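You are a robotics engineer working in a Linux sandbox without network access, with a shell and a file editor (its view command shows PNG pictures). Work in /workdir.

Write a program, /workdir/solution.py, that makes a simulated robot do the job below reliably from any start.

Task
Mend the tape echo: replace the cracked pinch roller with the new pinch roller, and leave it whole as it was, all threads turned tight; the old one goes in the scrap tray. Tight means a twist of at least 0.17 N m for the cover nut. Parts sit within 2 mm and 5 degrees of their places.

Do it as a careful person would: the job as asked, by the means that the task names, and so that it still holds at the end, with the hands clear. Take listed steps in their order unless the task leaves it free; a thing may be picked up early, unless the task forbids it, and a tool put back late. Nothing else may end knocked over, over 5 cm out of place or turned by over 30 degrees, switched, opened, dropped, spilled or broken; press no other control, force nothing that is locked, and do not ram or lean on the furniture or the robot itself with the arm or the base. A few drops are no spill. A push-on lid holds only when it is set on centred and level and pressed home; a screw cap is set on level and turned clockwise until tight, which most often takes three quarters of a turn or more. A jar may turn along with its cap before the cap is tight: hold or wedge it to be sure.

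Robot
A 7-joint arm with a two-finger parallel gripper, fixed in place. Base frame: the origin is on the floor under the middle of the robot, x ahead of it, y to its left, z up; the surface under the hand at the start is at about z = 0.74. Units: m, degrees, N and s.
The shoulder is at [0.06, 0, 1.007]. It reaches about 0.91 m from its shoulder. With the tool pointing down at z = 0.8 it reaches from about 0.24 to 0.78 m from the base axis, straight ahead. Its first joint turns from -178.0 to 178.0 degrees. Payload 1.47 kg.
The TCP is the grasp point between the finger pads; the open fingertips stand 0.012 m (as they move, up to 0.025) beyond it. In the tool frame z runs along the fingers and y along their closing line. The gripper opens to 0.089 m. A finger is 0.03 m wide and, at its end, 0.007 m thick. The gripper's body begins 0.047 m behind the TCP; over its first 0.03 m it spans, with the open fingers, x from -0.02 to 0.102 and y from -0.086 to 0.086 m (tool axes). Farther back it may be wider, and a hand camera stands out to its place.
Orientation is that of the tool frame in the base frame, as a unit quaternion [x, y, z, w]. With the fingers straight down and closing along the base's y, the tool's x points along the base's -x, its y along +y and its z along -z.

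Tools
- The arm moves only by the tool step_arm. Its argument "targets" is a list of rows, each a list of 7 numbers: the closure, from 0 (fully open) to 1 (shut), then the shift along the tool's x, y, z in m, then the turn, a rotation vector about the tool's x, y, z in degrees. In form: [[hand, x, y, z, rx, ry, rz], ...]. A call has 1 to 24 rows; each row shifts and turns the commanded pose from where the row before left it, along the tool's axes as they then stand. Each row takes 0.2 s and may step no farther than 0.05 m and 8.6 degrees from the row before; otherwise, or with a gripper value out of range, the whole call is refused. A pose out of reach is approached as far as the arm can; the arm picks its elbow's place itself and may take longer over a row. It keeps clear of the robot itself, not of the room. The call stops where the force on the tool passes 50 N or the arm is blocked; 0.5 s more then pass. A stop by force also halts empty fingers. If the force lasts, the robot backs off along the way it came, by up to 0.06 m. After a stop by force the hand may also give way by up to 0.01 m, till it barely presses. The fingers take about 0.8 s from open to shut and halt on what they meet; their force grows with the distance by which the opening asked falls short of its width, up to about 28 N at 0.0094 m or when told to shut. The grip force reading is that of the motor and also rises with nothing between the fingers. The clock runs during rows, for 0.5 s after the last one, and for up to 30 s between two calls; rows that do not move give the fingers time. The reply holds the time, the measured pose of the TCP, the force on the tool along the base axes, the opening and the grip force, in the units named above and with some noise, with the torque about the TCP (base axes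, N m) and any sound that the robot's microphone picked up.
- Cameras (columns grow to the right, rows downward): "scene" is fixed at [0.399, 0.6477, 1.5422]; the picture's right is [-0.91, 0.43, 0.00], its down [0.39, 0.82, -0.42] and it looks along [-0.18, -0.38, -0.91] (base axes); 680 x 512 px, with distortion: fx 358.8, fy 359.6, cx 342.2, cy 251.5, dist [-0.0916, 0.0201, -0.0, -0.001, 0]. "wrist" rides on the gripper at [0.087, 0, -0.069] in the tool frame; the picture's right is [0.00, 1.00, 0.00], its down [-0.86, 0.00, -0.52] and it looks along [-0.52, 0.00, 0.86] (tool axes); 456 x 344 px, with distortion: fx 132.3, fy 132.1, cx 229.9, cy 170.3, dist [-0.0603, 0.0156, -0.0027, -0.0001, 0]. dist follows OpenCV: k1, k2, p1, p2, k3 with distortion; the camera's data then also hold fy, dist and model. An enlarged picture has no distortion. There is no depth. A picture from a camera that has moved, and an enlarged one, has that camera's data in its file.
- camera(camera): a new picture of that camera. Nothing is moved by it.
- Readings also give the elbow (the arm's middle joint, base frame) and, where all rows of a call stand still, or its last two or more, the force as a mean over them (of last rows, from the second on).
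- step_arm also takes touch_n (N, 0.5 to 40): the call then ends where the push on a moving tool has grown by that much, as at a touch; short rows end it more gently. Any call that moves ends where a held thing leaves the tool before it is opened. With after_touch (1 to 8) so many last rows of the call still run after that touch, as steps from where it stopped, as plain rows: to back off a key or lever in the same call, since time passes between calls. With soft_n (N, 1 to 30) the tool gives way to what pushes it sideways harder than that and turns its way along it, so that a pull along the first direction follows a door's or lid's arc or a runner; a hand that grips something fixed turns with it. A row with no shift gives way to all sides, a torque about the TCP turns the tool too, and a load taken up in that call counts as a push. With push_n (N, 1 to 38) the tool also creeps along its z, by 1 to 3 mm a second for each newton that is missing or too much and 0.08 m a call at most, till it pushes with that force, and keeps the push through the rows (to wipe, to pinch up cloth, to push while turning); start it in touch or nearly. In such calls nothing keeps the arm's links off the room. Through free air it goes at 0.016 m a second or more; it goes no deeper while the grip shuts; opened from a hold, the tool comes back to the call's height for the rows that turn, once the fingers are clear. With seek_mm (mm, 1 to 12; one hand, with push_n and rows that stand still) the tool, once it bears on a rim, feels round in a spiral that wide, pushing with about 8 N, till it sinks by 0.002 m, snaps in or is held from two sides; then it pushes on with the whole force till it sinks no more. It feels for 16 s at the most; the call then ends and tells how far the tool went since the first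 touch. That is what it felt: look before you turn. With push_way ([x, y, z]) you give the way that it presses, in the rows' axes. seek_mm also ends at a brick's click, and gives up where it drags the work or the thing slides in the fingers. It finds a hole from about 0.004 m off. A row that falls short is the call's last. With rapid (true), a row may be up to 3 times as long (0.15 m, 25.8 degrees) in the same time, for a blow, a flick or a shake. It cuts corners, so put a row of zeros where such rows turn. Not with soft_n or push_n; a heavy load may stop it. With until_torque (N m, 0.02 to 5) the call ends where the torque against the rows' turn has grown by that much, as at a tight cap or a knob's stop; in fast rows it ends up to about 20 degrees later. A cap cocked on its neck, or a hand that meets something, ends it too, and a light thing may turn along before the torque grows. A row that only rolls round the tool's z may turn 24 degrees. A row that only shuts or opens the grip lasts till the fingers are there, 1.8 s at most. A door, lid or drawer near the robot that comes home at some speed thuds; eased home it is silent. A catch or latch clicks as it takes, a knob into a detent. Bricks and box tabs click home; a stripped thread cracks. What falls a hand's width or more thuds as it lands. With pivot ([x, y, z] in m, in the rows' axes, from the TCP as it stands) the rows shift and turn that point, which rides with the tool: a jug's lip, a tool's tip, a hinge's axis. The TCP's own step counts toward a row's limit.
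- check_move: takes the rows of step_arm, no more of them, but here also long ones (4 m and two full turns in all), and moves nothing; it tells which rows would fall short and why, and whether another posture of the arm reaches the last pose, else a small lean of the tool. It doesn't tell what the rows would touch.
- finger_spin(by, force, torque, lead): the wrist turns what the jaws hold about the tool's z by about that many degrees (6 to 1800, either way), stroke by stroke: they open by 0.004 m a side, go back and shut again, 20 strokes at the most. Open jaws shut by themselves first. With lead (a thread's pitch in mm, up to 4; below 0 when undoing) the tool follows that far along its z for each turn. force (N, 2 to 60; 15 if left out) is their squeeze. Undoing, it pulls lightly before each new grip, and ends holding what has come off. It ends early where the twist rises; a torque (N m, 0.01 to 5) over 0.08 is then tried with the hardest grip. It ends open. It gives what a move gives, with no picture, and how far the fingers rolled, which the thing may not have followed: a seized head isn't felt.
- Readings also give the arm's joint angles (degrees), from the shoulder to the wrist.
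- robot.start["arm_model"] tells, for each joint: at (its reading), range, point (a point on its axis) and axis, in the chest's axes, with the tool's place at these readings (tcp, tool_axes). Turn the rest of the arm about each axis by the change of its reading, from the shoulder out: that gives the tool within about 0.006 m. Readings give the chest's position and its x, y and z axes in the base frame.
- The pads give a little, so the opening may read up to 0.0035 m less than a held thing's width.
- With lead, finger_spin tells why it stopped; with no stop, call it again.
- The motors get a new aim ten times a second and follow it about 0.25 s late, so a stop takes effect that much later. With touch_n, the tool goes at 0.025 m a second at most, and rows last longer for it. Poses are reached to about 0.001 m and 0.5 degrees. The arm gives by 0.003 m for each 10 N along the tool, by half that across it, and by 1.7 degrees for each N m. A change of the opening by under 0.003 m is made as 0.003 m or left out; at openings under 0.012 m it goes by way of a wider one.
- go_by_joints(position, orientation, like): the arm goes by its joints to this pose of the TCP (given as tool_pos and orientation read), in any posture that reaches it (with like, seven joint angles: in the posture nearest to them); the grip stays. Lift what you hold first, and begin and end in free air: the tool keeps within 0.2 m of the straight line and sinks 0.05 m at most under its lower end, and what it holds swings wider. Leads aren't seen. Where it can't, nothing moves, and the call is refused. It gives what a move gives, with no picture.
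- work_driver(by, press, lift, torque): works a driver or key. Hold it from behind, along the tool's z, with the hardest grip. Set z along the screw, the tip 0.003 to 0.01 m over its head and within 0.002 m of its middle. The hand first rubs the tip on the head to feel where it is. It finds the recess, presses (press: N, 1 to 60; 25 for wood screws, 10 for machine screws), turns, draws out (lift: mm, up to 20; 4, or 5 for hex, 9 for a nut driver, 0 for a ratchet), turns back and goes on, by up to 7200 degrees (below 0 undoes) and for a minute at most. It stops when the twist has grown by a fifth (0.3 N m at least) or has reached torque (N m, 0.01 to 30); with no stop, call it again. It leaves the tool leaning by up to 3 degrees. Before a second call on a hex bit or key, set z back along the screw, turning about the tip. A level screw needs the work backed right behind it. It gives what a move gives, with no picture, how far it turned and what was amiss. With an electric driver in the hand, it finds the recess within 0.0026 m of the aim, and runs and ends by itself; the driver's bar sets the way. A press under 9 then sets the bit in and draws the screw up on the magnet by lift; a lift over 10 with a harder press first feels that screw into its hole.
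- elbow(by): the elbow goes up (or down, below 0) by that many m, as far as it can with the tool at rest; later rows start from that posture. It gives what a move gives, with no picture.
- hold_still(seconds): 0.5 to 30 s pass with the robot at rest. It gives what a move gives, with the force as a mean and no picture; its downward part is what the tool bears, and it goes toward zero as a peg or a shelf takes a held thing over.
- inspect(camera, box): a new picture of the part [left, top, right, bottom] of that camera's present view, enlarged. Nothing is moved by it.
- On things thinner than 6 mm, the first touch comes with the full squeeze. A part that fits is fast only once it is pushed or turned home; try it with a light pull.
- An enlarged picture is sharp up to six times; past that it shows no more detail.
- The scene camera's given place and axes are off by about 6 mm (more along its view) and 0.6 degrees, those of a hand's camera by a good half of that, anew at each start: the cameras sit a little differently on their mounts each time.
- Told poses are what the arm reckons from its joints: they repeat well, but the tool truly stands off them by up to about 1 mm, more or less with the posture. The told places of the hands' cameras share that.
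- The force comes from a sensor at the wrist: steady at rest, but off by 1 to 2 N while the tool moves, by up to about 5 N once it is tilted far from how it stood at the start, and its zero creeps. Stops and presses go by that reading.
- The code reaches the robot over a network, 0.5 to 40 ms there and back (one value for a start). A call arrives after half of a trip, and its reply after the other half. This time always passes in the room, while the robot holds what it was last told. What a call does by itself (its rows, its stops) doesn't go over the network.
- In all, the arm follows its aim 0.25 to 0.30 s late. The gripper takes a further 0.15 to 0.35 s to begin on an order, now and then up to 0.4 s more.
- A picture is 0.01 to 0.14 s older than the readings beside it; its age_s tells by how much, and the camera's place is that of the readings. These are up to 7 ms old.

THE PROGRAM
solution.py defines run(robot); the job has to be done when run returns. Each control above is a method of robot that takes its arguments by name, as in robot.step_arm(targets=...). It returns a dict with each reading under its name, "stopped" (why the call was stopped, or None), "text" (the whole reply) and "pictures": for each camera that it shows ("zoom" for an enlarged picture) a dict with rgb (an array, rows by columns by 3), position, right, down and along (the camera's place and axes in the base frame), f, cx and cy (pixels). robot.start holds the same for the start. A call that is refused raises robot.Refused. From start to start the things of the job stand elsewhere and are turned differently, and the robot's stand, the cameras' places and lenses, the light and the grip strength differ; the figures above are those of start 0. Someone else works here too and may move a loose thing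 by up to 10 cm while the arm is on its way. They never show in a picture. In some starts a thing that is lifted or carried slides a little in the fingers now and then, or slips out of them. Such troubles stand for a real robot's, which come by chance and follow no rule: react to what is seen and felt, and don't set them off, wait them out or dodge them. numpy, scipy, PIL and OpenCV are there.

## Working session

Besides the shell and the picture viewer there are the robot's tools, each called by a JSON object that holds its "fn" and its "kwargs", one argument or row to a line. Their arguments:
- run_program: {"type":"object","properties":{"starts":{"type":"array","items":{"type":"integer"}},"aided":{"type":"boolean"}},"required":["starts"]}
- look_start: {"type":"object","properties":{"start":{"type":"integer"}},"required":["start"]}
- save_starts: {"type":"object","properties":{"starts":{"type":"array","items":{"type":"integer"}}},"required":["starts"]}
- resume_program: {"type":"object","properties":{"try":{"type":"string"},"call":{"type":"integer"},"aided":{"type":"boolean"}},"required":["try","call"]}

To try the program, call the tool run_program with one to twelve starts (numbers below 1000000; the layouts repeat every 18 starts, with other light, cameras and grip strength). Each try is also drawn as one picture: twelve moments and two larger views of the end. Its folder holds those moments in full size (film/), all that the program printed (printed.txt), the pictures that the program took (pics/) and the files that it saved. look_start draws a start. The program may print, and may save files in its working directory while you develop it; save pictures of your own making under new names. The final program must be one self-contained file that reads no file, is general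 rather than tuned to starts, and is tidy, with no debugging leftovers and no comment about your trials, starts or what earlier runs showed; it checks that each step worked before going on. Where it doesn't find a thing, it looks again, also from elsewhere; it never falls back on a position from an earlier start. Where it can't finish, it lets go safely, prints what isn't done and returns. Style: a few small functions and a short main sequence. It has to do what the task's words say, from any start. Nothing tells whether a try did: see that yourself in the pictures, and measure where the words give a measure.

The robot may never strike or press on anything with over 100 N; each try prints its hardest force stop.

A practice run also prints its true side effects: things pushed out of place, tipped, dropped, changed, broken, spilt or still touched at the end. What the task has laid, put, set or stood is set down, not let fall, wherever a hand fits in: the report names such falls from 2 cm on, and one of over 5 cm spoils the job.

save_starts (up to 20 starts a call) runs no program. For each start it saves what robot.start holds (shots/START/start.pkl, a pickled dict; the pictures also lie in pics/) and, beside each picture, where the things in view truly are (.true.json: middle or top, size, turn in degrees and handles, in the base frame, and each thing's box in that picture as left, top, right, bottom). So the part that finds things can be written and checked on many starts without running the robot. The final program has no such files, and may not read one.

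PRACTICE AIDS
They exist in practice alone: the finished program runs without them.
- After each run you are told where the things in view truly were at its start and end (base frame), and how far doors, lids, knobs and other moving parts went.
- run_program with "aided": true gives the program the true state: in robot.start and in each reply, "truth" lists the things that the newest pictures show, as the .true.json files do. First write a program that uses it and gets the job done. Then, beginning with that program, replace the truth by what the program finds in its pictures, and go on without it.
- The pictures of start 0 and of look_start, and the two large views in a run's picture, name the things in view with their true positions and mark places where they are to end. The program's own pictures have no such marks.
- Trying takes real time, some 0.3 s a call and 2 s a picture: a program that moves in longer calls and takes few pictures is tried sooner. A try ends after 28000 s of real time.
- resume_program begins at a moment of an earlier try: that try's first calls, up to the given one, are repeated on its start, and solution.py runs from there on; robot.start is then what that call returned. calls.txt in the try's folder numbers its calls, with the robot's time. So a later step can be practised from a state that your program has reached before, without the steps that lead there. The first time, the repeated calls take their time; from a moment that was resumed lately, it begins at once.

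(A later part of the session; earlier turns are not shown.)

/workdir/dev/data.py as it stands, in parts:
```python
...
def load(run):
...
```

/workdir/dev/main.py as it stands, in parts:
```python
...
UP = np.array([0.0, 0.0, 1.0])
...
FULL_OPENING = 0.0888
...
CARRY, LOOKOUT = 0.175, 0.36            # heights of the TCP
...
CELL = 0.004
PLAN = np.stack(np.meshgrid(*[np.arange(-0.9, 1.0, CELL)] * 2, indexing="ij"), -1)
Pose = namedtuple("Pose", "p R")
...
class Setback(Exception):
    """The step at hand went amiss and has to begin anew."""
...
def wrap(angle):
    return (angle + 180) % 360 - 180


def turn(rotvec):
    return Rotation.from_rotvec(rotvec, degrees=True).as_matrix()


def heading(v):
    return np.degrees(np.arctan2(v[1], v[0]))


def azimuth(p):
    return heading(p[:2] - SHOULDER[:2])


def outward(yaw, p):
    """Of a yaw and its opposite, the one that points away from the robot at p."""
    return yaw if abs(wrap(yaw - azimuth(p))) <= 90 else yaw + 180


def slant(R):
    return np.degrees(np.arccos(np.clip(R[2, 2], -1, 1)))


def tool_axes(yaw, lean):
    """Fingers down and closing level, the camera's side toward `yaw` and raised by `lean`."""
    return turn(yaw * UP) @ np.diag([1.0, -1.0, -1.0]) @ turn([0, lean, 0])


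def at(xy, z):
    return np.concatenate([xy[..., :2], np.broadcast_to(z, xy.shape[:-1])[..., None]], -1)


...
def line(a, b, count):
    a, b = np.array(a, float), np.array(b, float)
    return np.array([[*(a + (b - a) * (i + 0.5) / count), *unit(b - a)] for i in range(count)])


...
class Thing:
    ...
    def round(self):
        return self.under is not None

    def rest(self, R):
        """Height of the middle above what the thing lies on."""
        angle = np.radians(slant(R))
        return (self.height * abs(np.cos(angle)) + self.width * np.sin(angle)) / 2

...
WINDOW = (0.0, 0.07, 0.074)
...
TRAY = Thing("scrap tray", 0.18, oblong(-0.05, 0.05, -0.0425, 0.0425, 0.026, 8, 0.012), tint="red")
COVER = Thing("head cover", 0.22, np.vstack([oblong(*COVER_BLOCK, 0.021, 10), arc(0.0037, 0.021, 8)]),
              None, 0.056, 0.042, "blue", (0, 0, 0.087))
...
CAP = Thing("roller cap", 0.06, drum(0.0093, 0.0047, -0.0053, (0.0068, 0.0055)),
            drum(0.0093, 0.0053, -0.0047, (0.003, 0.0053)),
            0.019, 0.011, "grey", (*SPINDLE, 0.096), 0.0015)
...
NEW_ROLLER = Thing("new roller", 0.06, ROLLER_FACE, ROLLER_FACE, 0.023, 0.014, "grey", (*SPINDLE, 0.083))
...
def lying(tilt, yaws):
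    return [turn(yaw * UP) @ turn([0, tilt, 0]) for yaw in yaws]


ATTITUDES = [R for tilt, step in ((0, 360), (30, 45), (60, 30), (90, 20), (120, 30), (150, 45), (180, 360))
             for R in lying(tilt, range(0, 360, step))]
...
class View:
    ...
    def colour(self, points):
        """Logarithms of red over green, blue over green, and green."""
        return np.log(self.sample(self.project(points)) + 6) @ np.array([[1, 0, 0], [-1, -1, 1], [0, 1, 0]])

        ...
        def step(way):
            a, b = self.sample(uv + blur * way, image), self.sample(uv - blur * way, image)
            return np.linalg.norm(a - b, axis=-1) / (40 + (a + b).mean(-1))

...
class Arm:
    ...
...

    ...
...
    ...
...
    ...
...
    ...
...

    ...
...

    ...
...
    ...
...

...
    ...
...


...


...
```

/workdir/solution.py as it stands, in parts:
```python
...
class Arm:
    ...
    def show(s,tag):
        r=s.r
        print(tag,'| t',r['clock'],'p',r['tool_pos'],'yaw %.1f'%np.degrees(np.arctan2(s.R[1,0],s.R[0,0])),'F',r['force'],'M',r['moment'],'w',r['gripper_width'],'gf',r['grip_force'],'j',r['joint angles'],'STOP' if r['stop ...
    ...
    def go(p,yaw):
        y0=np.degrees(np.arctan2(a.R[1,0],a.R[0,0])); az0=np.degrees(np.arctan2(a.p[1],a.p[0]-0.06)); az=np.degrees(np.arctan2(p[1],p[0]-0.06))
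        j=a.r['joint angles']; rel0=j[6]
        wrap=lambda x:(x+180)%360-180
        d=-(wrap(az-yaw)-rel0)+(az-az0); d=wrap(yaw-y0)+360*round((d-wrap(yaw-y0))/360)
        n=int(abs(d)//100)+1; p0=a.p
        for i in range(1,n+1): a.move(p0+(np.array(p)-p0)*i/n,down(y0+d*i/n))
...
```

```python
        return Pose(start.p + axes @ (x * slack)[:3], turn(axes @ (x * slack)[3:]) @ start.R)

    def misfit(x):
        return ((view.project(thing.placed(*pose(x), view.eye)[0]) - uv) * normal).sum(-1)

    x = np.zeros(6)
    for reach in (8, 5, 3, 3):
        uv, normal, weight = view.edges(*thing.placed(*pose(x), view.eye), reach)
        for _ in range(3):
            error = misfit(x)
            slope = np.stack([(misfit(x + 1e-3 * e) - error) / 1e-3 for e in np.eye(6)])
            trust = 0.3 * weight / (1 + (error / (0.3 * reach)) ** 2)
            x = x - np.linalg.solve((slope * trust) @ slope.T + np.eye(6), slope @ (trust * error) + x)
    return pose(x), np.mean(weight * np.exp(-misfit(x) ** 2 / 2))


def match(view, thing, tries, step, slack, axes=np.eye(3)):
    """The best pose near any of the tries (places `step` apart, axes), and its quality from 0 to 1."""
    blur = max(1.2, 0.6 * step * view.f / np.linalg.norm(tries[0][0].mean(0) - view.eye))
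    scores = [view.contrast(*thing.placed(places, R, view.eye), blur) for places, R in tries]
    best = np.argsort([-score.max() for score in scores])[:4]
    fits = [refine(view, thing, Pose(tries[i][0][scores[i].argmax()], tries[i][1]), slack, axes) for i in best]
    return max(fits, key=lambda fit: fit[1])


def marked(view, mark, z):
    """The poses at which a mark stands out most on the plane at this height."""
    hue, having, lacking = mark
    uv, places, yaws = view.project(at(PLAN, z)), at(PLAN, z).reshape(-1, 3), range(0, 180, 10)
    plan = np.log(view.sample(uv) + 6) @ np.float32(hue)

    def mean(points, yaw):
        kernel = np.zeros((81, 81), np.float32)
        cells = np.rint(points[:, :3] @ turn(yaw * UP)[:2].T / CELL + 40).astype(int)
        np.add.at(kernel, tuple(cells.T), 1 / len(points))
        return cv2.filter2D(plan, -1, kernel).ravel()

    score = np.array([np.min([mean(group, yaw) for group in having], 0)
                      - np.max([mean(group, yaw) for group in lacking], 0) for yaw in yaws])
    ahead = view.shows(uv) & (PLAN[..., 0] > 0) & (np.abs(np.linalg.norm(PLAN, axis=-1) - 0.6) < 0.35)
    best = np.where(ahead.ravel(), score.max(0), -9)
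    return [Pose(places[i], turn(yaws[score[:, i].argmax()] * UP))
            for i in peaks(best, places, 2, 0.06) if best[i] > 0.4]


# ---------------------------------------------------------------- the arm

class Arm:
    """Moves in the base frame, the fingers closing level, and notices when its load is gone."""

    def __init__(self, robot):
        self.robot, self.state = robot, robot.start
        self.closure, self.load, self.hold, self.mount = 0.0, None, None, np.zeros(6)
        self.sounds = ""
        self.lens = robot.start["pictures"]["wrist"]
        view = View(self.lens, self.mount)
        self.eye, self.sight = (view.eye - self.p) @ self.R, view.axes @ self.R

    @property
    def p(self):
        return np.array(self.state["tool_pos"])

    @property
    def R(self):
        return Rotation.from_quat(self.state["orientation"]).as_matrix()

    @property
    def yaw(self):
        return heading(self.R[:, 1]) + 90

    @property
    def lean(self):
        return np.degrees(np.arctan2(self.R[2, 0], -self.R[2, 2]))

    def call(self, name, **arguments):
        """Run a control that moves the arm; returns why it stopped, if it did."""
        self.state = getattr(self.robot, name)(**arguments)
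        self.sounds += str(self.state.get("heard") or "")
        if self.load and self.state["gripper_width"] < self.load.width - 0.01:
            lost, self.load = self.load, None
            raise Setback(f"the {lost.name} is not in the fingers")
        return self.state["stopped"] or ""

    def rows(self, p, yaw, lean, step, sweep=8):
        """Rows to a pose, turning the way round that keeps the last joint in its range."""
        swing = 0.0
        if yaw is not None:
            swing = wrap(azimuth(p) - azimuth(self.p)) - wrap(azimuth(p) - yaw) + self.state["joint angles"][6]
            swing += wrap(yaw - self.yaw - swing)
        tip = 0.0 if lean is None else lean - self.lean
        count = int(max(np.linalg.norm(p - self.p) / step, np.hypot(swing, tip) / sweep)) + 1
        axes = [self.R] + [tool_axes(self.yaw + swing * k / count, self.lean + tip * k / count)
                           for k in range(1, count + 1)]
        return [[self.closure, *((p - self.p) @ a / count).tolist(),
                 *Rotation.from_matrix(a.T @ b).as_rotvec(degrees=True).tolist()] for a, b in zip(axes, axes[1:])]

    def still(self, count):
        return [[self.closure, 0, 0, 0, 0, 0, 0]] * count

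    def move(self, p, yaw=None, lean=None, step=0.035, **feel):
        """Move and come to rest; returns whether a touch ended the move."""
        rows = self.rows(p, yaw, lean, step) + self.still(0 if feel else 2)
        for first in range(0, len(rows), 24):
            stopped = self.call("step_arm", targets=rows[first:first + 24], **feel)
            if stopped and "touch_n" not in feel:
                raise Setback("the arm was stopped on its way")
            if stopped:
                return True
        return False

    def travel(self, p, yaw=None, lean=0):
        """Move and turn at the higher of the two heights."""
        z = max(p[2], self.p[2])
        if self.p[2] < z - 0.01:
            self.move(at(self.p, z))
        self.move(at(p, z if z > p[2] + 0.01 else p[2]), yaw, lean)
        if self.p[2] > p[2] + 0.005:
            self.move(p, yaw, lean)

    def hover(self, place, z, yaw=None):
        """Stand over a place, or as near as the arm reaches and leaning to see it."""
        way = place[:2] - SHOULDER[:2]
        far, limit = np.linalg.norm(way), np.sqrt(WRIST_REACH ** 2 - (z + WRIST - SHOULDER[2]) ** 2)
        self.travel(at(SHOULDER[:2] + unit(way) * np.clip(far, 0.3, limit), z),
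                    azimuth(place) if yaw is None else yaw, np.clip(150 * (far - limit - 0.03), 0, 25))

    def lower(self, p, yaw, lean, step=0.006):
        """Go to a pose through what should be free air."""
        if self.move(p, yaw, lean, step, touch_n=5) and np.linalg.norm(self.p - p) > 0.002:
            raise Setback("something is in the hand's way")

    def feel_down(self, z, step=0.002):
        return self.move(at(self.p, z), step=step, touch_n=2.5)

    def reaches(self, p, yaw, lean):
        return "fall short" not in self.robot.check_move(targets=self.rows(p, yaw, lean, 0.15, 30))["text"]

    def grip(self, opening):
        self.load, self.closure = None, 1 - opening / FULL_OPENING
        self.call("step_arm", targets=self.still(1))

    def enlarge(self, middle, zoom):
        size = np.array(self.lens["rgb"].shape[1::-1])
        half = size / 2 / np.clip(zoom, 1, 6)
        middle = np.clip(middle, half, size - half)
        box = np.rint([*(middle - half), *(middle + half)]).astype(int).tolist()
        return View(self.robot.inspect(camera="wrist", box=box)["pictures"]["zoom"], self.mount)

    def look(self, place=None, span=None):
        """The wrist camera's whole view, or the part of it that spans so much about a place."""
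        if place is None:
            return self.enlarge((0, 0), 1)
        v = self.sight @ ((place - self.p) @ self.R - self.eye)
        ray, f = v[:2] / max(v[2], 0.01), self.lens["f"]
        middle = (self.lens["cx"], self.lens["cy"]) + f * ray / (1 - self.lens["dist"][0] * min(ray @ ray, 1.5))
        return self.enlarge(middle, self.lens["rgb"].shape[0] * v[2] / (f * span * np.sqrt(1 + ray @ ray)))


def hand_gap(points, p, R, opening):
    """Least distance from the hand to any of the points, below zero if one is inside it."""
    x, y, z = ((points - p) @ R).T
    boxes = [(-0.015, 0.015, opening / 2 + 0.008, 0.025), (-0.016, 0.016, opening / 2 + 0.016, 0.0),
             (-0.019, 0.019, opening / 2 + 0.042, -0.018), (-0.04, 0.04, 0.07, -0.047),
             (0.0, 0.11, 0.03, -0.047), (-0.07, 0.07, 0.07, -0.14)]
    gaps = [np.stack([np.maximum(x0 - x, x - x1), np.abs(y) - half, z - end]) for x0, x1, half, end in boxes]
    return min((np.linalg.norm(np.maximum(d, 0), axis=0) + np.minimum(d.max(0), 0)).min(initial=1) for d in gaps)


# ---------------------------------------------------------------- the bench

class Bench:
    """What is known of the table and of the things on it."""

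    def __init__(self):
        self.table, self.echo, self.grey, self.poses = 0.74, None, None, {}
        self.bare = np.zeros(PLAN.shape[:2], bool)

    def on_echo(self, point):
        return Pose(self.echo.p + self.echo.R @ point, self.echo.R)

    def seated(self, part, within=0.004):
        pose = self.poses.get(part)
        return pose and np.linalg.norm(pose.p - self.on_echo(part.seat).p) < within + part.proud and slant(pose.R) < 8

    def move_echo(self, pose):
        """Note the echo's pose; what lies on it has gone along."""
        spin = pose.R @ self.echo.R.T
        for thing, (p, R) in self.poses.items():
            if p[2] > self.table + 0.06:
                self.poses[thing] = Pose(pose.p + spin @ (p - self.echo.p), spin @ R)
        self.echo = pose

    def relief(self, xy):
        """Height of the table, echo, tray or cover at each place."""
        blocks = [(self.poses[TRAY], block) for block in TRAY_BLOCKS if TRAY in self.poses]
        blocks += [(self.echo, block) for block in ECHO_BLOCKS]
        if COVER in self.poses:
            blocks.append((self.poses[COVER], (*COVER_BLOCK, COVER.height / 2)))
        z = np.full(xy.shape[:-1], self.table)
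        for (p, R), (x0, x1, y0, y1, top) in blocks:
            x, y = np.moveaxis((xy[..., :2] - p[:2]) @ R[:2, :2], -1, 0)
            z[(x > x0) & (x < x1) & (y > y0) & (y < y1)] = p[2] + top
        return z

    def map_table(self, view):
        """Note where the view shows bare table, wherever hand and echo do not hide it."""
        ground = at(PLAN, self.table)
        uv = view.project(ground)
        x, y = np.moveaxis((uv - view.centre) / view.f, -1, 0)
        seen = view.shows(uv) & ((y < 0.05) | (np.abs(x) > 0.45 + 0.9 * y))
        for height in (0.002, 0.024, 0.045, 0.064, 0.085, 0.105):
            sight = ground + (view.eye - ground) * height / (view.eye[2] - self.table)
            seen &= self.relief(sight) < self.table + height
        colour = cv2.GaussianBlur(view.colour(ground), (0, 0), 1)
        near = seen & (np.linalg.norm(PLAN - self.on_echo(WINDOW).p[:2], axis=-1) < 0.2)
        red, blue, light = np.moveaxis(colour - np.median(colour[near if near.sum() > 200 else seen], 0), -1, 0)
        bare = (np.hypot((red + 0.06 * light) / 0.09, blue / 0.12) < 1) & (np.abs(light + 0.15) < 0.95)
        self.bare[seen] = cv2.medianBlur(bare.astype(np.uint8), 3)[seen] > 0

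    def heights(self, but=None):
        """How high things may stand: those not known the higher, the broader they are."""
        z = self.relief(PLAN)
        unknown = ~self.bare & (z == self.table)
        if but is not None:
            unknown &= np.linalg.norm(PLAN - but[:2], axis=-1) > 0.03
        breadth = CELL * cv2.distanceTransform(unknown.astype(np.uint8), cv2.DIST_L2, 5)
        z = z + np.minimum(2.2 * breadth, 0.27)
        for part, (p, _) in self.poses.items():
            if part.round and (but is None or np.linalg.norm(p - but) > 0.005):
                spot = np.linalg.norm(PLAN - p[:2], axis=-1) < 0.014
                z[spot] = np.maximum(z[spot], p[2] + 0.008)
        return z

    def free_spot(self, near):
        """A place on the table with room all round it, within easy reach."""
        room = CELL * cv2.distanceTransform((self.heights() == self.table).astype(np.uint8), cv2.DIST_L2, 5)
        strain = np.maximum(np.abs(np.linalg.norm(PLAN - SHOULDER[:2], axis=-1) - 0.47) - 0.1, 0)
        score = np.minimum(room, 0.08) - 0.1 * np.linalg.norm(PLAN - near[:2], axis=-1) - 0.5 * strain
        if room.max() < 0.035:
            raise Setback("no free spot is seen on the table")
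        return at(PLAN.reshape(-1, 2)[np.argmax(np.where(room < 0.035, -9, score))], self.table)

    def has_tint(self, view, thing, pose):
        if thing.round:
            patch = np.vstack([arc(0.37 * thing.width, 0.45 * thing.height, 16), arc(thing.width / 2, 0, 6, 60)])
        else:
            patch = thing.top * [0.7, 0.7, 1, 1, 1, 1]
        tint = np.median(view.colour(thing.placed(*pose, view.eye, patch)[0]), 0)[:2] - self.grey
        return thing.tint == min(TINTS, key=lambda name: np.linalg.norm(tint - TINTS[name]))


# ---------------------------------------------------------------- finding

def sight(view, thing, guess, rise=0.0004, reach=None):
    """The pose of a thing near a guess, however it lies there, or None."""
    if thing.round:
        base = guess.p - thing.rest(guess.R) * UP + square(reach or 0.009, 0.0015)
        tries = [(base + thing.rest(R) * UP, R) for R in ATTITUDES if thing.top is not thing.under or R[2, 2] > -0.1]
        pose, quality = match(view, thing, tries, 0.0015, np.array([0.005, 0.005, rise, 8, 8, 8]))
    else:
        step = (reach or 0.015) / 5 if (reach or 0) < 0.03 else 0.006
        yaws = range(-180, 180, 4) if thing is SHUT_ECHO else range(-88, 90, 4)
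        tries = [(guess.p + square(reach or 0.015, step), turn((heading(guess.R[:, 0]) + yaw) * UP)) for yaw in yaws]
        tip = 1.0 if thing is COVER else 0.0
        pose, quality = match(view, thing, tries, step, np.array([0.005, 0.005, rise, tip, tip, 3]))
    return pose if quality > 0.45 else None


def examine(arm, bench, thing, guess):
    """Look for a thing where it is thought to be; note and return its pose, or None."""
    view = arm.look(guess.p, thing.span)
    pose = sight(view, thing, guess, 0.003 if thing is COVER else 0.0004)
    if pose and bench.has_tint(view, thing, pose):
        bench.poses[thing] = pose
        return pose
    return None


def suspects(arm, bench, thing):
    """The likeliest poses of a thing in all that the wrist camera sees."""
    if not thing.round:
        heights = (0.02,) if thing is TRAY else (0.11, COVER.height)
        view = arm.look()
        return [Pose(at(p, bench.table + z - (z if thing is TRAY else thing.height / 2)), R)
                for z in heights for p, R in marked(view, MARKS[thing], bench.table + z)]
    found, size = [], np.array(arm.lens["rgb"].shape[1::-1])
    ground = arm.p + square(0.45, 0.0025)
    ground = at(ground, bench.relief(ground))
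    for tile in [(u, v) for v in (0.16, 0.45) for u in (0.2, 0.5, 0.8)]:
        view = arm.enlarge(size * tile, 2.8)
        base = ground[view.shows(view.project(ground))]
        for R in lying(0, [0]) + lying(90, range(0, 180, 36)) if len(base) else []:
            places = base + thing.rest(R) * UP
            score = view.contrast(*thing.placed(places, R, view.eye), 1.3)
            found += [(score[i], Pose(places[i], R)) for i in peaks(score, places, 6, 0.015)
                      if bench.has_tint(view, thing, Pose(places[i], R))]
    if not found:
        return []
    score, poses = zip(*found)
    return [poses[i] for i in peaks(np.array(score), np.array([pose.p for pose in poses]), 4, 0.02)]


def find(arm, bench, thing):
    """Find a thing where it was last, or else search from above there and all round the echo."""
    last = bench.poses.pop(thing, None)
    if last:
        on_spindle = thing.round and last.p[2] > bench.table + 0.06
        yaw = heading(last.R[:, 0]) if thing is COVER else heading(bench.echo.R[:, 1]) if on_spindle else None
        arm.hover(last.p, bench.table + CARRY, None if yaw is None else outward(yaw, last.p))
        if examine(arm, bench, thing, last):
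            return bench.poses[thing]
    around = [bench.on_echo((x, y, 0)).p for x, y in ((0, 0), (-0.25, 0), (0, 0.2), (0.25, 0), (0, -0.15))]
    for place in ([last.p] if last else []) + around:
        arm.hover(place, bench.table + LOOKOUT)
        for guess in suspects(arm, bench, thing):
            arm.hover(guess.p, bench.table + LOOKOUT - 0.04, azimuth(guess.p) + 30)
            if examine(arm, bench, thing, guess):
                return bench.poses[thing]
    raise Setback(f"the {thing.name} is not to be seen")


def find_echo(arm, bench):
    """Find the shut echo by its blue cover, from where the scene camera shows it or from elsewhere."""
    size = arm.robot.start["pictures"]["scene"]["rgb"].shape[1::-1]
    scene = View(arm.robot.inspect(camera="scene", box=[0, 0, *size])["pictures"]["zoom"], np.zeros(6))
    top = bench.table + NUT.seat[2]
    places = [pose.p for pose in marked(scene, COVER_MARK, top)[:1]]
    for place in places + [SHOULDER + turn(way * UP) @ (0.5, 0, 0) for way in (20, 65, -25, 45, 0, -65)]:
        arm.hover(place, bench.table + LOOKOUT)
        for p, R in marked(arm.look(), COVER_MARK, top):
            arm.hover(p, bench.table + LOOKOUT)
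            pose = sight(arm.look(p, 0.3), SHUT_ECHO, Pose(at(p, bench.table), R), 0.01, 0.02)
            if pose:
                return Pose(at(pose.p, bench.table), pose.R)
    raise Setback("the tape echo is not to be seen")


def check_echo(arm, bench):
    """See where the echo stands now: it is loose, and may have been nudged or moved."""
    shape = SHUT_ECHO if bench.seated(COVER) else OPEN_ECHO
    middle = bench.on_echo((0, 0.02, 0.07)).p
    pose = sight(arm.look(middle, shape.span), shape, bench.echo)
    if not pose:
        arm.hover(middle, bench.table + LOOKOUT)
        pose = sight(arm.look(middle, 0.5), shape, bench.echo, reach=0.12)
    if not pose:
        raise Setback("the tape echo is not where it was")
    moved = np.linalg.norm(pose.p - bench.echo.p) > 0.01 or arm.p[2] > bench.table + CARRY + 0.1
    bench.move_echo(Pose(at(pose.p, bench.table), pose.R))
    if moved:
        raise Setback("the tape echo has moved")


def check_hold(arm):
    """See how the part sits in the fingers; keeps what was thought if it is not made out."""
    part, (offset, tilt) = arm.load, arm.hold
    view = arm.look(arm.p + arm.R @ offset, 0.07 if part.round else 0.16)
    places = arm.p + (offset + square(0.0105, 0.0015)[:, [0, 2, 1]]) @ arm.R.T
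    tries = [(places, arm.R @ tool_axes(0, tilt + more).T) for more in (0, -8, 8, -16, 16, -28, 28, -40, 40)]
    pose, quality = match(view, part, tries, 0.0015, np.array([0.004, 0.001, 0.003, 0.5, 5, 0.5]), arm.R)
    if quality > 0.4:
        x, _, z = pose.R[:, 2] @ arm.R
        arm.hold = Hold((pose.p - arm.p) @ arm.R, np.degrees(np.arctan2(x, -z)))
    return quality > 0.4


# ---------------------------------------------------------------- handling

def gap_for(part):
    return part.width + (0.016 if part.round else 0.019)


def best_stance(arm, bench, part, middle, stances):
    """Of the stances (yaw, lean, offset of the part, merit), the clearest that the arm reaches."""
    points = at(PLAN, bench.heights(middle)).reshape(-1, 3)
    points = points[(np.linalg.norm(points - middle, axis=-1) < 0.33) & (points[:, 2] > middle[2] - 0.003)]
    rated = []
    for yaw, lean, offset, merit in stances:
        R = tool_axes(yaw, lean)
        p, twist = middle - R @ offset, abs(wrap(yaw - azimuth(middle)))
        if twist < 152 and np.linalg.norm(p - WRIST * R[:, 2] - SHOULDER) < WRIST_REACH + 0.02:
            gap = hand_gap(points, p, R, gap_for(part))
            rated.append((min(gap, 0.02) + merit - 1e-5 * twist, p, yaw, lean, offset))
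    for _, p, yaw, lean, offset in sorted(rated, key=lambda stance: -stance[0])[:25]:
        if arm.reaches(p, yaw, lean) and arm.reaches(at(p, bench.table + CARRY), yaw, lean):
            return yaw, lean, offset
    raise Setback(f"the hand cannot get there with the {part.name}")


def grip_offset(height, lean):
    """Where between the fingers to take a part whose middle is so high, keeping their tips off its support."""
    room, s, c = height - 0.0018, abs(np.sin(np.radians(lean))), np.cos(np.radians(lean))
    inset = np.clip((room - 0.0034 * c) / max(s, 1e-3), 0.003, HALF_FINGER) if lean else HALF_FINGER
    return np.array([np.sign(lean) * (inset - HALF_FINGER), 0, max(0.02, FINGERTIP - (room - inset * s) / c)])


def upright_lean(R, yaw, lean):
    """The lean at which a part with these axes stands upright, if taken at this yaw and lean."""
    x, _, z = R[:, 2] @ tool_axes(yaw, lean)
    return np.degrees(np.arctan2(x, -z))


def choose_grip(arm, bench, part):
    """Yaw, lean and offset for taking a part; one that lies wrong is taken so that it can be tipped."""
    pose = bench.poses[part]
    if not part.round or bench.seated(part):
        way = bench.echo.R[:, 1] if part.round else pose.R[:, 0]
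        return outward(heading(way), pose.p), 0, grip_offset(part.height / 2, 0)
    bench.map_table(arm.look())
    yaws = range(0, 360, 10) if abs(slant(pose.R) - 90) > 75 else heading(pose.R[:, 2]) + np.array([0, 180])
    stances = []
    for yaw in yaws:
        leans = {0: 0.0, 12: -0.01, 24: -0.012, 36: -0.014}
        for lean in TIPPING if slant(pose.R) > 60 and part is not OLD_ROLLER else ():
            if slant(pose.R) > 160 and lean > 0 or -40 < upright_lean(pose.R, yaw, lean) < 70:
                leans[lean] = 0.008
        stances += [(yaw, lean, grip_offset(part.rest(pose.R), lean), merit) for lean, merit in leans.items()]
    return best_stance(arm, bench, part, pose.p, stances)


def reach_for(arm, bench, part):
    """Find a part and bring the open fingers round it, looking once more from close by."""
    pose = find(arm, bench, part)
    arm.hover(pose.p, bench.table + CARRY, None if arm.p[2] > bench.table + CARRY + 0.05 else arm.yaw)
    yaw, lean, offset = choose_grip(arm, bench, part)
    R = tool_axes(yaw, lean)
    near = pose.p - R @ (offset + (0, 0, 0.04))
    arm.grip(gap_for(part))
    arm.travel(at(near, max(near[2], bench.table + CARRY)), yaw, lean)
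    arm.lower(near, yaw, lean)
    del bench.poses[part]
    seen = examine(arm, bench, part, pose)
    bench.poses[part] = seen or pose
    if not seen or np.linalg.norm(seen.p - pose.p) > 0.008 or part.round and seen.R[:, 2] @ pose.R[:, 2] < 0.9:
        raise Setback(f"the {part.name} does not lie as it did")
    yaw = yaw if part.round else outward(heading(seen.R[:, 0]), seen.p)
    R = tool_axes(yaw, lean)
    arm.lower(seen.p - R @ (offset + (0, 0, 0.014)), yaw, lean)
    arm.lower(seen.p - R @ offset, yaw, lean, 0.003)
    arm.hold = Hold(offset, upright_lean(seen.R, yaw, lean))


def take(arm, bench, part):
    """Take a part from wherever it lies, unscrewing or easing it off if it is in its seat."""
    reach_for(arm, bench, part)
    seated = bench.seated(part)
    if seated and part is NUT:
        unscrew(arm)
    else:
        arm.grip(0)
    if abs(arm.state["gripper_width"] - part.width) > 0.004:
        raise Setback(f"the fingers missed the {part.name}")
    arm.load = part
    arm.move(arm.p + 0.014 * UP, step=0.001 if seated else 0.003, **({"soft_n": 2} if seated and part is CAP else {}))
    del bench.poses[part]
    arm.move(at(arm.p, bench.table + CARRY), step=0.015)


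def unscrew(arm):
    for _ in range(7):
        if "come off" in arm.call("finger_spin", by=-1800, lead=-1.0, torque=0.6):
            arm.closure = 1.0
            return
    raise Setback("the cover nut does not come off")


def set_down(arm, bench, place, yaws, more_leans=(0,)):
    """Set the held part on what lies at a place, as near to upright as the hand can lean."""
    part = arm.load
    check_hold(arm)
    offset, tilt = arm.hold
    flat = next((lean for lean in wrap(tilt + np.array([0, 90, -90, 180])) if -38 < lean < 68))
    attitude = tool_axes(0, flat) @ tool_axes(0, tilt).T
    middle = place + part.rest(attitude) * UP
    stances = [(yaw, flat + more, offset, -0.0005 * more) for yaw in yaws for more in more_leans]
    yaw, lean, _ = best_stance(arm, bench, part, middle, stances) if len(stances) > 1 else stances[0][:3]
    R = tool_axes(yaw, lean)
    p = middle - R @ offset
    p[2] = max(p[2], place[2] + FINGERTIP * abs(R[2, 2]) + HALF_FINGER * abs(R[2, 0]) - 0.004 * (part is COVER))
    arm.travel(at(p, bench.table + CARRY), yaw, lean)
    arm.lower(p + 0.012 * UP, yaw, lean)
    if not arm.feel_down(p[2] - 0.008):
        raise Setback(f"nothing is there to bear the {part.name}")
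    R = arm.R @ tool_axes(0, tilt).T
    bench.poses[part] = Pose(at(arm.p + arm.R @ offset, middle[2]), R)
    arm.grip(gap_for(part))
    arm.move(arm.p + 0.03 * UP, step=0.01)
    arm.move(at(arm.p, bench.table + CARRY))


def park(arm, bench):
    """Set the held part on a free spot of the table."""
    spot = bench.free_spot(bench.echo.p)
    arm.hover(spot, bench.table + CARRY)
    bench.map_table(arm.look())
    set_down(arm, bench, bench.free_spot(spot), range(0, 360, 10))


def lay_on_window(arm, bench):
    place = bench.on_echo(WINDOW)
    yaw = outward(heading(place.R[:, 0]), place.p)
    arm.travel(at(place.p, bench.table + CARRY), yaw)
    check_echo(arm, bench)
    set_down(arm, bench, bench.on_echo(WINDOW).p, [outward(heading(bench.echo.R[:, 0]), place.p)])


def fetch(arm, bench, part):
    """End with the part upright and well within the fingers, setting it down and taking it anew as needed."""
    for _ in range(7):
        if not arm.load:
            take(arm, bench, part)
        if check_hold(arm) and well_held(arm):
            return
        (park if part.round else lay_on_window)(arm, bench)
    raise Setback(f"the {part.name} does not come to sit well in the fingers")


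def well_held(arm):
    (x, _, z), tilt = arm.hold
    return abs(tilt) < 9 and abs(x) < 0.008 and z < FINGERTIP + 0.002


def fit(arm, bench, part):
    """Fetch a part, line it up over its seat, feel it down into it and let go."""
    fetch(arm, bench, part)
    way = 1 if part in (CAP, NEW_ROLLER) else 0
    over = bench.on_echo(WINDOW if part is COVER else part.seat).p
    arm.travel(at(over, bench.table + CARRY), outward(heading(bench.echo.R[:, way]), over))
    check_echo(arm, bench)
    seat = bench.on_echo(part.seat).p + part.proud * UP
    yaw = outward(heading(bench.echo.R[:, way]), over)
    arm.travel(at(seat, bench.table + CARRY), yaw)
    if not (check_hold(arm) and well_held(arm)):
        raise Setback(f"the {part.name} has slid in the fingers")
    lean = arm.hold.tilt if abs(arm.hold.tilt) > 1.5 else 0
    p = seat - tool_axes(yaw, lean) @ arm.hold.offset
    arm.lower(p + 0.028 * UP, yaw, lean)
    arm.move(p + 0.025 * UP, yaw, lean)
    arm.feel_down(p[2] - 0.004)
    if arm.p[2] > p[2] + 0.0025:
        arm.call("step_arm", targets=arm.still(4), push_n=6, seek_mm=3)
        arm.feel_down(p[2] - 0.004)
    if arm.p[2] > p[2] + 0.0025:
        raise Setback(f"the {part.name} does not go into its place")
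    bench.poses[part] = Pose(seat, bench.echo.R)
    arm.grip(gap_for(part))


def confirm_seated(arm, bench, part):
    """Rise from a part and see that it sits where it belongs."""
    arm.move(arm.p + 0.02 * UP, step=0.005)
    arm.move(at(arm.p, bench.table + CARRY))
    if not (examine(arm, bench, part, bench.poses[part]) and bench.seated(part, 0.003)):
        raise Setback(f"the {part.name} is not seen in its place")


def touch_top(arm, top, margin):
    """Height of a top near this point, felt with the shut fingers, which stay on it."""
    arm.move(at(arm.p, top[2] + SHUT_TIP + margin + 0.008), step=0.01)
    arm.grip(0)
    arm.lower(top + (SHUT_TIP + margin) * UP, None, 0)
    if not arm.feel_down(top[2] + SHUT_TIP - margin, 0.001):
        raise Setback("the fingers met nothing where a part should be")
    return arm.p[2] - SHUT_TIP


# ---------------------------------------------------------------- the steps

def get_bearings(arm, bench):
    """Find the echo, then calibrate the wrist camera and the table's height on its nut."""
    arm.grip(FULL_OPENING)
    arm.move(at(arm.p, max(arm.p[2], bench.table + LOOKOUT)))
    arm.mount, bench.poses = np.zeros(6), {}
    bench.echo = find_echo(arm, bench)
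    nut, way = bench.on_echo(NUT.seat), azimuth(bench.echo.p)
    views, pixels = [], []
    for height, aside, swing in ((0.27, 0, 0), (CARRY, 0, -80), (CARRY, 0.05, 0), (CARRY, 0, 80), (CARRY, 0, 0)):
        arm.hover(nut.p + turn(way * UP) @ (-aside, aside, 0), bench.table + height, way + swing)
        views.append(arm.look(nut.p, 0.08))
        pose = sight(views[-1], NUT, nut, 0.01, 0.018)
        if not pose:
            raise Setback("the cover nut is not seen on the cover")
        pixels.append(views[-1].project(pose.p))

    def misfit(x, z):
        errors = [view.remount(x[:6]).project(at(x[6:], z)) - pixel for view, pixel in zip(views, pixels)]
        return np.concatenate(errors + [x[:3] / 0.004, x[3:6] / 0.25])

    first = least_squares(misfit, [*arm.mount, *nut.p[:2]], x_scale="jac", args=(nut.p[2],))
    z = touch_top(arm, at(first.x[6:], nut.p[2] + NUT.height / 2), 0.012) - NUT.height / 2
    best = least_squares(misfit, first.x, x_scale="jac", args=(z,))
    if np.abs(best.fun).max() > 6:
        raise Setback("the views of the cover nut do not agree")
    arm.mount, bench.table = best.x[:6], z - NUT.seat[2]
    bench.echo = Pose(at(best.x[6:], bench.table), bench.echo.R)
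    bench.poses = {part: bench.on_echo(part.seat) for part in (NUT, COVER, CAP, OLD_ROLLER)}
    arm.move(arm.p + 0.03 * UP, step=0.01)
    arm.grip(FULL_OPENING)


def survey(arm, bench):
    """See the table, the scrap tray and the new roller before anything is taken apart."""
    arm.hover(bench.echo.p, bench.table + LOOKOUT)
    check_view = arm.look(bench.on_echo(WINDOW).p, 0.3)
    margins = np.vstack([line((x, -0.02, 0.0655), (x, 0.1, 0.0655), 20) for x in (-0.11, 0.11)])
    bench.grey = np.median(check_view.colour(SHUT_ECHO.placed(*bench.echo, None, margins)[0]), 0)[:2]
    bench.map_table(arm.look())
    for thing in (NEW_ROLLER, TRAY):
        find(arm, bench, thing)
    bench.map_table(arm.look())


def lay_aside(arm, bench, part):
    """Take a part off and see it lie on the table or, if it is the cover, on the tape window."""
    if not arm.load:
        take(arm, bench, part)
    (park if part.round else lay_on_window)(arm, bench)
    if not examine(arm, bench, part, bench.poses[part]):
        raise Setback(f"the {part.name} is not seen where it was set")


def in_tray(bench, part):
    tray, pose = bench.poses[TRAY], bench.poses[part]
    return (np.abs((pose.p - tray.p) @ tray.R) < (0.042, 0.035, 0.02)).all()


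def scrap(arm, bench, part):
    """Set a part down in the scrap tray and see it lie there."""
    if not arm.load:
        take(arm, bench, part)
    tray = find(arm, bench, TRAY)
    arm.hover(tray.p, bench.table + CARRY)
    bench.map_table(arm.look())
    set_down(arm, bench, at(tray.p, bench.table + TRAY_BLOCKS[1][4]), range(0, 360, 10), (0, 12, 24))
    find(arm, bench, part)
    if not (examine(arm, bench, TRAY, tray) and in_tray(bench, part)):
        raise Setback(f"the {part.name} is not seen in the tray")


def put_back(arm, bench, part):
    fit(arm, bench, part)
    confirm_seated(arm, bench, part)


def press_on(arm, bench, cap):
    """Set the cap on the spindle and press, harder each time, until it snaps home."""
    arm.sounds = ""
    fit(arm, bench, cap)
    top = at(arm.p + arm.R @ arm.hold.offset, bench.on_echo(cap.seat).p[2] + cap.height / 2)
    touch_top(arm, top + cap.proud * UP, 0.006)
    for force in (14, 20, 26, 32, 38):
        if "snap" not in arm.sounds:
            arm.call("step_arm", targets=arm.still(8), push_n=force, soft_n=2)
    if "snap" not in arm.sounds and touch_top(arm, top, 0.004) > top[2] + 0.0008:
        raise Setback("the roller cap does not snap home")
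    arm.move(arm.p + 0.01 * UP, step=0.003)
    arm.grip(gap_for(cap))
    confirm_seated(arm, bench, cap)


def screw_on(arm, bench, nut):
    """Set the nut on the stud, turn it tight and feel that it stands as low as it did."""
    fit(arm, bench, nut)
    tight = 0
    for _ in range(9):
        if tight < 2:
            tight = tight + 1 if "twist" in arm.call("finger_spin", by=1080, lead=1.0, torque=TWIST) else 0
    arm.grip(gap_for(nut))
    bench.poses[nut] = bench.on_echo(nut.seat)
    top = at(arm.p + arm.R @ arm.hold.offset, bench.poses[nut].p[2] + nut.height / 2)
    if tight < 2 or touch_top(arm, top + 0.003 * UP, 0.007) > top[2] + 0.0012:
        raise Setback("the cover nut does not come tight on the cover")
    arm.move(arm.p + 0.02 * UP, step=0.005)


def persist(arm, bench, step, *things):
    """Do a step, beginning it anew from carrying height after each setback; returns whether it got done."""
    for _ in range(6):
        try:
            if arm.p[2] < bench.table + CARRY - 0.01:
                back_off(arm, bench)
            step(arm, bench, *things)
            return True
        except (Setback, arm.robot.Refused) as setback:
            print("Setback:", setback)
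            if arm.gone:
                part, place = arm.gone
                bench.poses[part], arm.gone = Pose(at(place, bench.relief(place) + part.height / 2), np.eye(3)), None
    return False


def back_off(arm, bench):
    if not arm.load:
        arm.grip(max(arm.state["gripper_width"] + 0.008, 0.04))
    arm.move(at(arm.p, bench.table + CARRY), step=0.008)


def stand_clear(arm, bench):
    """Set down what is still held and lift the open hand clear of the work."""
    if arm.load:
        (park if arm.load.round else lay_on_window)(arm, bench)
    arm.move(at(arm.p, bench.table + CARRY + 0.08))
    arm.grip(FULL_OPENING)


STEPS = [("find the tape echo", get_bearings),
         ("find the new roller and the scrap tray", survey),
         ("unscrew the cover nut", lay_aside, NUT),
         ("lift the head cover off", lay_aside, COVER),
         ("pull the roller cap off", lay_aside, CAP),
         ("put the cracked roller in the scrap tray", scrap, OLD_ROLLER),
         ("fit the new roller", put_back, NEW_ROLLER),
         ("press the roller cap on", press_on, CAP),
         ("put the head cover back", put_back, COVER),
         ("screw the cover nut tight", screw_on, NUT)]


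def run(robot):
    arm, bench = Arm(robot), Bench()
    done = 0
    while done < len(STEPS) and persist(arm, bench, *STEPS[done][1:]):
        done += 1
    persist(arm, bench, stand_clear)
    left = [step[0] for step in STEPS[done:]]
    print("Not done: " + "; ".join(left) if left else "The tape echo is mended.")
```

```text
New file created successfully at /workdir/dev/main.py
```

```bash
cd /workdir; cat > dev/ed.py <<'E'
def sub(*pairs,f='/workdir/dev/main.py'):
    s=open(f).read()
    for a,b in zip(pairs[::2],pairs[1::2]):
        assert s.count(a)==1,(s.count(a),a)
        s=s.replace(a,b)
    open(f,'w').write(s)
E
python3 - <<'E'
import sys; sys.path.insert(0,'/workdir/dev')
from ed import sub
sub('''        self.sounds = ""
        self.lens''','''        self.sounds, self.lost = "", None
        self.lens''',
'''            lost, self.load = self.load, None
            raise Setback(f"the {lost.name} is not in the fingers")
        return self.state["stopped"] or ""
''','''            self.lost, self.load = self.load, None
            raise Setback(f"the {self.lost.name} has left the fingers")
        return self.state["stopped"] or ""

    def held_pose(self):
        return Pose(self.p + self.R @ self.hold.offset, self.R @ tool_axes(0, self.hold.tilt).T)

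    def unwind(self, z):
        """Rise and take the plain posture: elbow up, the camera facing away from the robot."""
        self.move(at(self.p, max(z, self.p[2])))
        way = float(azimuth(self.p))
        orientation = Rotation.from_matrix(tool_axes(way, 0)).as_quat().tolist()
        with suppress(self.robot.Refused):
            self.call("go_by_joints", position=self.p.tolist(), orientation=orientation, like=[way, 0, 0, 90, 0, 90, 0])
''',
'from dataclasses','from contextlib import suppress\nfrom dataclasses',
'''        near = seen & (np.linalg.norm(PLAN - self.on_echo(WINDOW).p[:2], axis=-1) < 0.2)
        red, blue, light = np.moveaxis(colour - np.median(colour[near if near.sum() > 200 else seen], 0), -1, 0)
''','''        sample = seen & self.bare
        if sample.sum() < 500:
            sample = seen & (np.linalg.norm(PLAN - self.on_echo(WINDOW).p[:2], axis=-1) < 0.2)
        red, blue, light = np.moveaxis(colour - np.median(colour[sample if sample.any() else seen], 0), -1, 0)
''',
'''        tries = [(base + thing.rest(R) * UP, R) for R in ATTITUDES if thing.top is not thing.under or R[2, 2] > -0.1]
        pose, quality = match(view, thing, tries, 0.0015, np.array([0.005, 0.005, rise, 8, 8, 8]))
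''','''        attitudes = [R for R in ATTITUDES if thing.top is not thing.under or R[2, 2] > -0.1]
        for _ in range(2):
            tries = [(base + thing.rest(R) * UP, R) for R in attitudes]
            pose, quality = match(view, thing, tries, 0.0015, np.array([0.005, 0.005, rise, 8, 8, 8]))
            flat = abs(slant(pose.R) - 90) > 75
            attitudes = lying(180 * (slant(pose.R) > 90), [0]) if flat else [pose.R]
''',
'''    last = bench.poses.pop(thing, None)
    if last:
        on_spindle = thing.round and last.p[2] > bench.table + 0.06
        yaw = heading(last.R[:, 0]) if thing is COVER else heading(bench.echo.R[:, 1]) if on_spindle else None
        arm.hover(last.p, bench.table + CARRY, None if yaw is None else outward(yaw, last.p))
        if examine(arm, bench, thing, last):
            return bench.poses[thing]
''','''    last = bench.poses.get(thing)
    if last:
        on_echo = last.p[2] > bench.table + 0.06
        arm.hover(last.p, bench.table + CARRY, bench.fitting_yaw(thing) if on_echo else None)
        if on_echo:
            check_echo(arm, bench)
        if examine(arm, bench, thing, bench.poses[thing]):
            return bench.poses[thing]
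''',
'''    def seated(self''','''    def fitting_yaw(self, part):
        """The hand's yaw over the echo: closing across the cover, and along it beside the capstan."""
        return outward(heading(self.echo.R[:, 0 if part is COVER else 1]), self.echo.p)

    def seated(self''',
'''        arm.hover(middle, bench.table + LOOKOUT)
        pose = sight(arm.look(middle, 0.5), shape, bench.echo, reach=0.12)
    if not pose:
        raise Setback("the tape echo is not where it was")
    moved = np.linalg.norm(pose.p - bench.echo.p) > 0.01 or arm.p[2] > bench.table + CARRY + 0.1
    bench.move_echo(Pose(at(pose.p, bench.table), pose.R))
    if moved:
        raise Setback("the tape echo has moved")
''','''        stance = arm.p, arm.yaw
        arm.hover(middle, bench.table + LOOKOUT)
        pose = sight(arm.look(middle, 0.5), shape, bench.echo, reach=0.12)
        arm.travel(*stance)
    if pose:
        shift = np.linalg.norm(pose.p - bench.echo.p)
        bench.move_echo(Pose(at(pose.p, bench.table), pose.R))
        if shift > 0.02:
            raise Setback("the tape echo has been moved")
''',
'''    if not part.round or bench.seated(part):
        way = bench.echo.R[:, 1] if part.round else pose.R[:, 0]
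        return outward(heading(way), pose.p), 0, grip_offset(part.height / 2, 0)
''','''    if not part.round or bench.seated(part):
        yaw = bench.fitting_yaw(part) if part.round else along_cover(bench, pose)
        return yaw, 0, grip_offset(part.height / 2, 0)
''',
'''def choose_grip(''','''def along_cover(bench, pose):
    """The yaw along the cover that keeps it the same way round as on the echo."""
    usual = bench.fitting_yaw(COVER)
    return usual + wrap(2 * (heading(pose.R[:, 0]) - usual)) / 2


def choose_grip(''',
'''    del bench.poses[part]
    seen = examine(arm, bench, part, pose)
    bench.poses[part] = seen or pose
''','''    seen = examine(arm, bench, part, pose)
''',
'outward(heading(seen.R[:, 0]), seen.p)','along_cover(bench, seen)',
' - 0.004 * (part is COVER))',')',
'''    R = arm.R @ tool_axes(0, tilt).T
    bench.poses[part] = Pose(at(arm.p + arm.R @ offset, middle[2]), R)
''','''    bench.poses[part] = Pose(at(arm.held_pose().p, middle[2]), turn(yaw * UP) @ attitude)
''',
'''def park(arm, bench):
    """Set the held part on a free spot of the table."""
''','''def park(arm, bench):
    """Set the held part down: the cover on the tape window, a small part on a free spot of the table."""
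    if arm.load is COVER:
        return set_down(arm, bench, bench.on_echo(WINDOW).p, [bench.fitting_yaw(COVER)])
''',
'''def lay_on_window(arm, bench):
    place = bench.on_echo(WINDOW)
    yaw = outward(heading(place.R[:, 0]), place.p)
    arm.travel(at(place.p, bench.table + CARRY), yaw)
    check_echo(arm, bench)
    set_down(arm, bench, bench.on_echo(WINDOW).p, [outward(heading(bench.echo.R[:, 0]), place.p)])


''','',
'''            return
        (park if part.round else lay_on_window)(arm, bench)
''','''            return
        park(arm, bench)
''',
'''feel it down into it and let go."""
    fetch(arm, bench, part)
    way = 1 if part in (CAP, NEW_ROLLER) else 0
    over = bench.on_echo(WINDOW if part is COVER else part.seat).p
    arm.travel(at(over, bench.table + CARRY), outward(heading(bench.echo.R[:, way]), over))
    check_echo(arm, bench)
    seat = bench.on_echo(part.seat).p + part.proud * UP
    yaw = outward(heading(bench.echo.R[:, way]), over)
    arm.travel(at(seat, bench.table + CARRY), yaw)
''','''and feel it down into it."""
    if arm.load is COVER:       # it hides the echo, which has to be seen afresh
        park(arm, bench)
    fetch(arm, bench, part)
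    arm.travel(at(bench.on_echo(part.seat).p, bench.table + CARRY), bench.fitting_yaw(part))
    if part is not COVER:
        check_echo(arm, bench)
    seat, yaw = bench.on_echo(part.seat).p + part.proud * UP, bench.fitting_yaw(part)
''',
'"""Fetch a part, line it up over its seat, and','"""Fetch a part, line it up over its seat and',
'''    bench.poses[part] = Pose(seat, bench.echo.R)
    arm.grip(gap_for(part))
''','''    bench.poses[part], arm.load = Pose(seat, bench.echo.R), None
''',
'''    """Rise from a part and see that it sits where it belongs."""
''','''    """Let go of a part, rise and see that it sits where it belongs."""
    arm.grip(gap_for(part))
''',
'examine(arm, bench, part, bench.poses[part]) and bench.seated(part, 0.003)','examine(arm, bench, part, bench.on_echo(part.seat)) and bench.seated(part, 0.003)',
'''    arm.move(at(arm.p, max(arm.p[2], bench.table + LOOKOUT)))
    arm.mount''','''    arm.unwind(bench.table + LOOKOUT)
    arm.mount''',
'''    check_view = arm.look''','''    view = arm.look''','check_view.colour','view.colour',
'(NEW_ROLLER, TRAY)','(TRAY, NEW_ROLLER)',
'''        take(arm, bench, part)
    (park if part.round else lay_on_window)(arm, bench)
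''','''        take(arm, bench, part)
    park(arm, bench)
''',
'''    top = at(arm.p + arm.R @ arm.hold.offset, bench.on_echo(cap.seat).p[2] + cap.height / 2)
''','''    top = at(arm.held_pose().p, bench.table + cap.seat[2] + cap.height / 2)
    arm.grip(gap_for(cap))
''',
'''    arm.move(arm.p + 0.01 * UP, step=0.003)
    arm.grip(gap_for(cap))
''','''    arm.move(arm.p + 0.01 * UP, step=0.003)
''',
'top = at(arm.p + arm.R @ arm.hold.offset, bench.poses[nut]','top = at(arm.held_pose().p, bench.poses[nut]',
'''            if arm.gone:
                part, place = arm.gone
                bench.poses[part], arm.gone = Pose(at(place, bench.relief(place) + part.height / 2), np.eye(3)), None
''','''            if arm.lost:
                p = arm.held_pose().p
                below = Pose(at(p, bench.relief(p) + arm.lost.height / 2), turn(arm.yaw * UP))
                bench.poses.setdefault(arm.lost, below)
                arm.lost = None
''',
'''    if not arm.load:
        arm.grip(max(arm.state["gripper_width"] + 0.008, 0.04))
''','''    if not arm.load and arm.state["gripper_width"] > 0.005:
        arm.grip(min(arm.state["gripper_width"] + 0.008, FULL_OPENING))
''',
'''    if arm.load:
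        (park if arm.load.round else lay_on_window)(arm, bench)
''','''    if arm.load:
        park(arm, bench)
''')
E
cat > dev/trace.py <<'E'


# ======== development trace ========
import builtins, pickle, time, traceback
np.set_printoptions(precision=4, suppress=True, linewidth=200)
_S={'truth':{},'n':0,'pic':0,'rec':[]}
_NAMES={'cracked roller':'cracked pinch roller','new roller':'new pinch roller'}
def _log(*x):
    with open('log.txt','a') as f: builtins.print(*x,file=f)
def print(*x):
    _log('##',*x); builtins.print('[%d]'%_S['n'],*x)
class _Proxy:
    def __init__(s,r): s._r=r; s.start=r.start; s.Refused=r.Refused
    def __getattr__(s,name):
        def f(**k):
            _S['n']+=1
            try: r=getattr(s._r,name)(**k)
            except s._r.Refused as e: _S['n']-=1; _log('REFUSED',name,e); raise
            for t in r.get('truth',[]):
                if 'size' in t and 'centre' in t: _S['truth'][t['name']]=t
            if name=='inspect': _S['pic']=_S['n']
            if name=='check_move':
                if 'short' in r['text']: _log('  ',_S['n'],'check',r['text'][:110])
            elif 'tool_pos' in r:
                kk={a:b for a,b in k.items() if a not in('targets','like','orientation','position')}
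                if r['stopped'] or r.get('heard') or name!='step_arm' or 'push_n' in k:
                    _log('  ',_S['n'],name,kk,'t',r['clock'],r['tool_pos'],'F',r['force'],'w',r['gripper_width'],'gf',r['grip_force'],(r['stopped'] or '')[:75],r.get('heard') or '',r.get('fingers rolled',''),r['joint angles'] if name!='step_arm' else '')
            return r
        return f
def _err(thing,pose):
    t=_S['truth'].get(_NAMES.get(thing.name,thing.name))
    if not t or pose is None or thing.name in('tape echo',): return ''
    return 'err %s tilt %d'%(((pose.p-t['centre'])*1000).round(1),t['tilt'])
_match=match
def match(view,thing,tries,step,slack,axes=np.eye(3)):
    t0=time.process_time(); pose,q=_match(view,thing,tries,step,slack,axes)
    if not thing.round or len(tries)<20:
        _log('   see #%d'%_S['pic'],thing.name,'q %.2f'%q,pose.p,'slant %.1f yaw %.1f'%(slant(pose.R),heading(pose.R[:,2 if thing.round else 0])),_err(thing,pose))
    _S['rec'].append((_S['pic'],thing.name,pose.p,pose.R,q,view.eye,view.axes,view.f,view.centre,dict(_S['truth']))); pickle.dump(_S['rec'],open('rec.pkl','wb'))
    return pose,q
def _wrap(name,show=lambda a,r:''):
    g=globals()[name]
    def f(*a,**k):
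        r=g(*a,**k); _log(' ',_S['n'],name,*[x.name for x in a if isinstance(x,Thing)],show(a,r)); return r
    globals()[name]=f
_wrap('check_hold',lambda a,r:'%s %s tilt %.1f'%(r,(a[0].hold.offset*1000).round(1),a[0].hold.tilt))
_wrap('best_stance',lambda a,r:'at %s rel %.0f lean %.0f gap %.3f'%(a[3],wrap(azimuth(a[3])-r[0]),r[1],_gap(a,r)))
def _gap(a,r):
    pts=at(PLAN,a[1].heights(a[3])).reshape(-1,3); pts=pts[(pts[:,2]>a[3][2]-.003)&(np.linalg.norm(pts-a[3],axis=-1)<.33)]; R=tool_axes(*r[:2])
    im=np.clip((a[1].heights(a[3])-a[1].table)*1500+(a[1].heights(a[3])>a[1].table)*60,0,255).astype('u1'); im=cv2.cvtColor(im,cv2.COLOR_GRAY2BGR)
    c=lambda p:tuple(int(x) for x in((p[1]+.9)/CELL,(p[0]+.9)/CELL)); cv2.line(im,c(a[3]),c(a[3]+0.1*R[:,0]),(0,0,255)); cv2.imwrite('map%03d.png'%_S['n'],im[225:,125:][::-1,::-1])
    return hand_gap(pts,a[3]-R@r[2],R,gap_for(a[2]))
_wrap('touch_top',lambda a,r:'%.4f vs %.4f'%(r,a[1][2]))
_wrap('suspects',lambda a,r:[p.p for p in r])
_wrap('examine',lambda a,r:'ok' if r else 'NOT SEEN')
_persist=persist
def persist(arm,bench,step,*things):
    _log('=====',_S['n'],step.__name__,*[t.name for t in things],'t',arm.state['clock'])
    pickle.dump((_S['n'],arm.mount,bench.table,bench.echo and tuple(bench.echo),bench.grey,{k.name:tuple(v) for k,v in bench.poses.items()},np.packbits(bench.bare)),open('state%03d.pkl'%_S['n'],'wb'))
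    r=_persist(arm,bench,step,*things)
    if step is get_bearings: _log('  mount',arm.mount,'table %.4f'%bench.table,'echo',bench.echo and bench.echo.p)
    return r
_run=run
def run(robot):
    try: _run(_Proxy(robot))
    except Exception: print(traceback.format_exc()[-900:])
E
cat > dev/mk.sh <<'E'
#!/bin/bash
cd /workdir; cat dev/main.py dev/trace.py "$@" > solution.py; python3 -c "import solution"
E
dev/mk.sh
```

```text
(no output)
```

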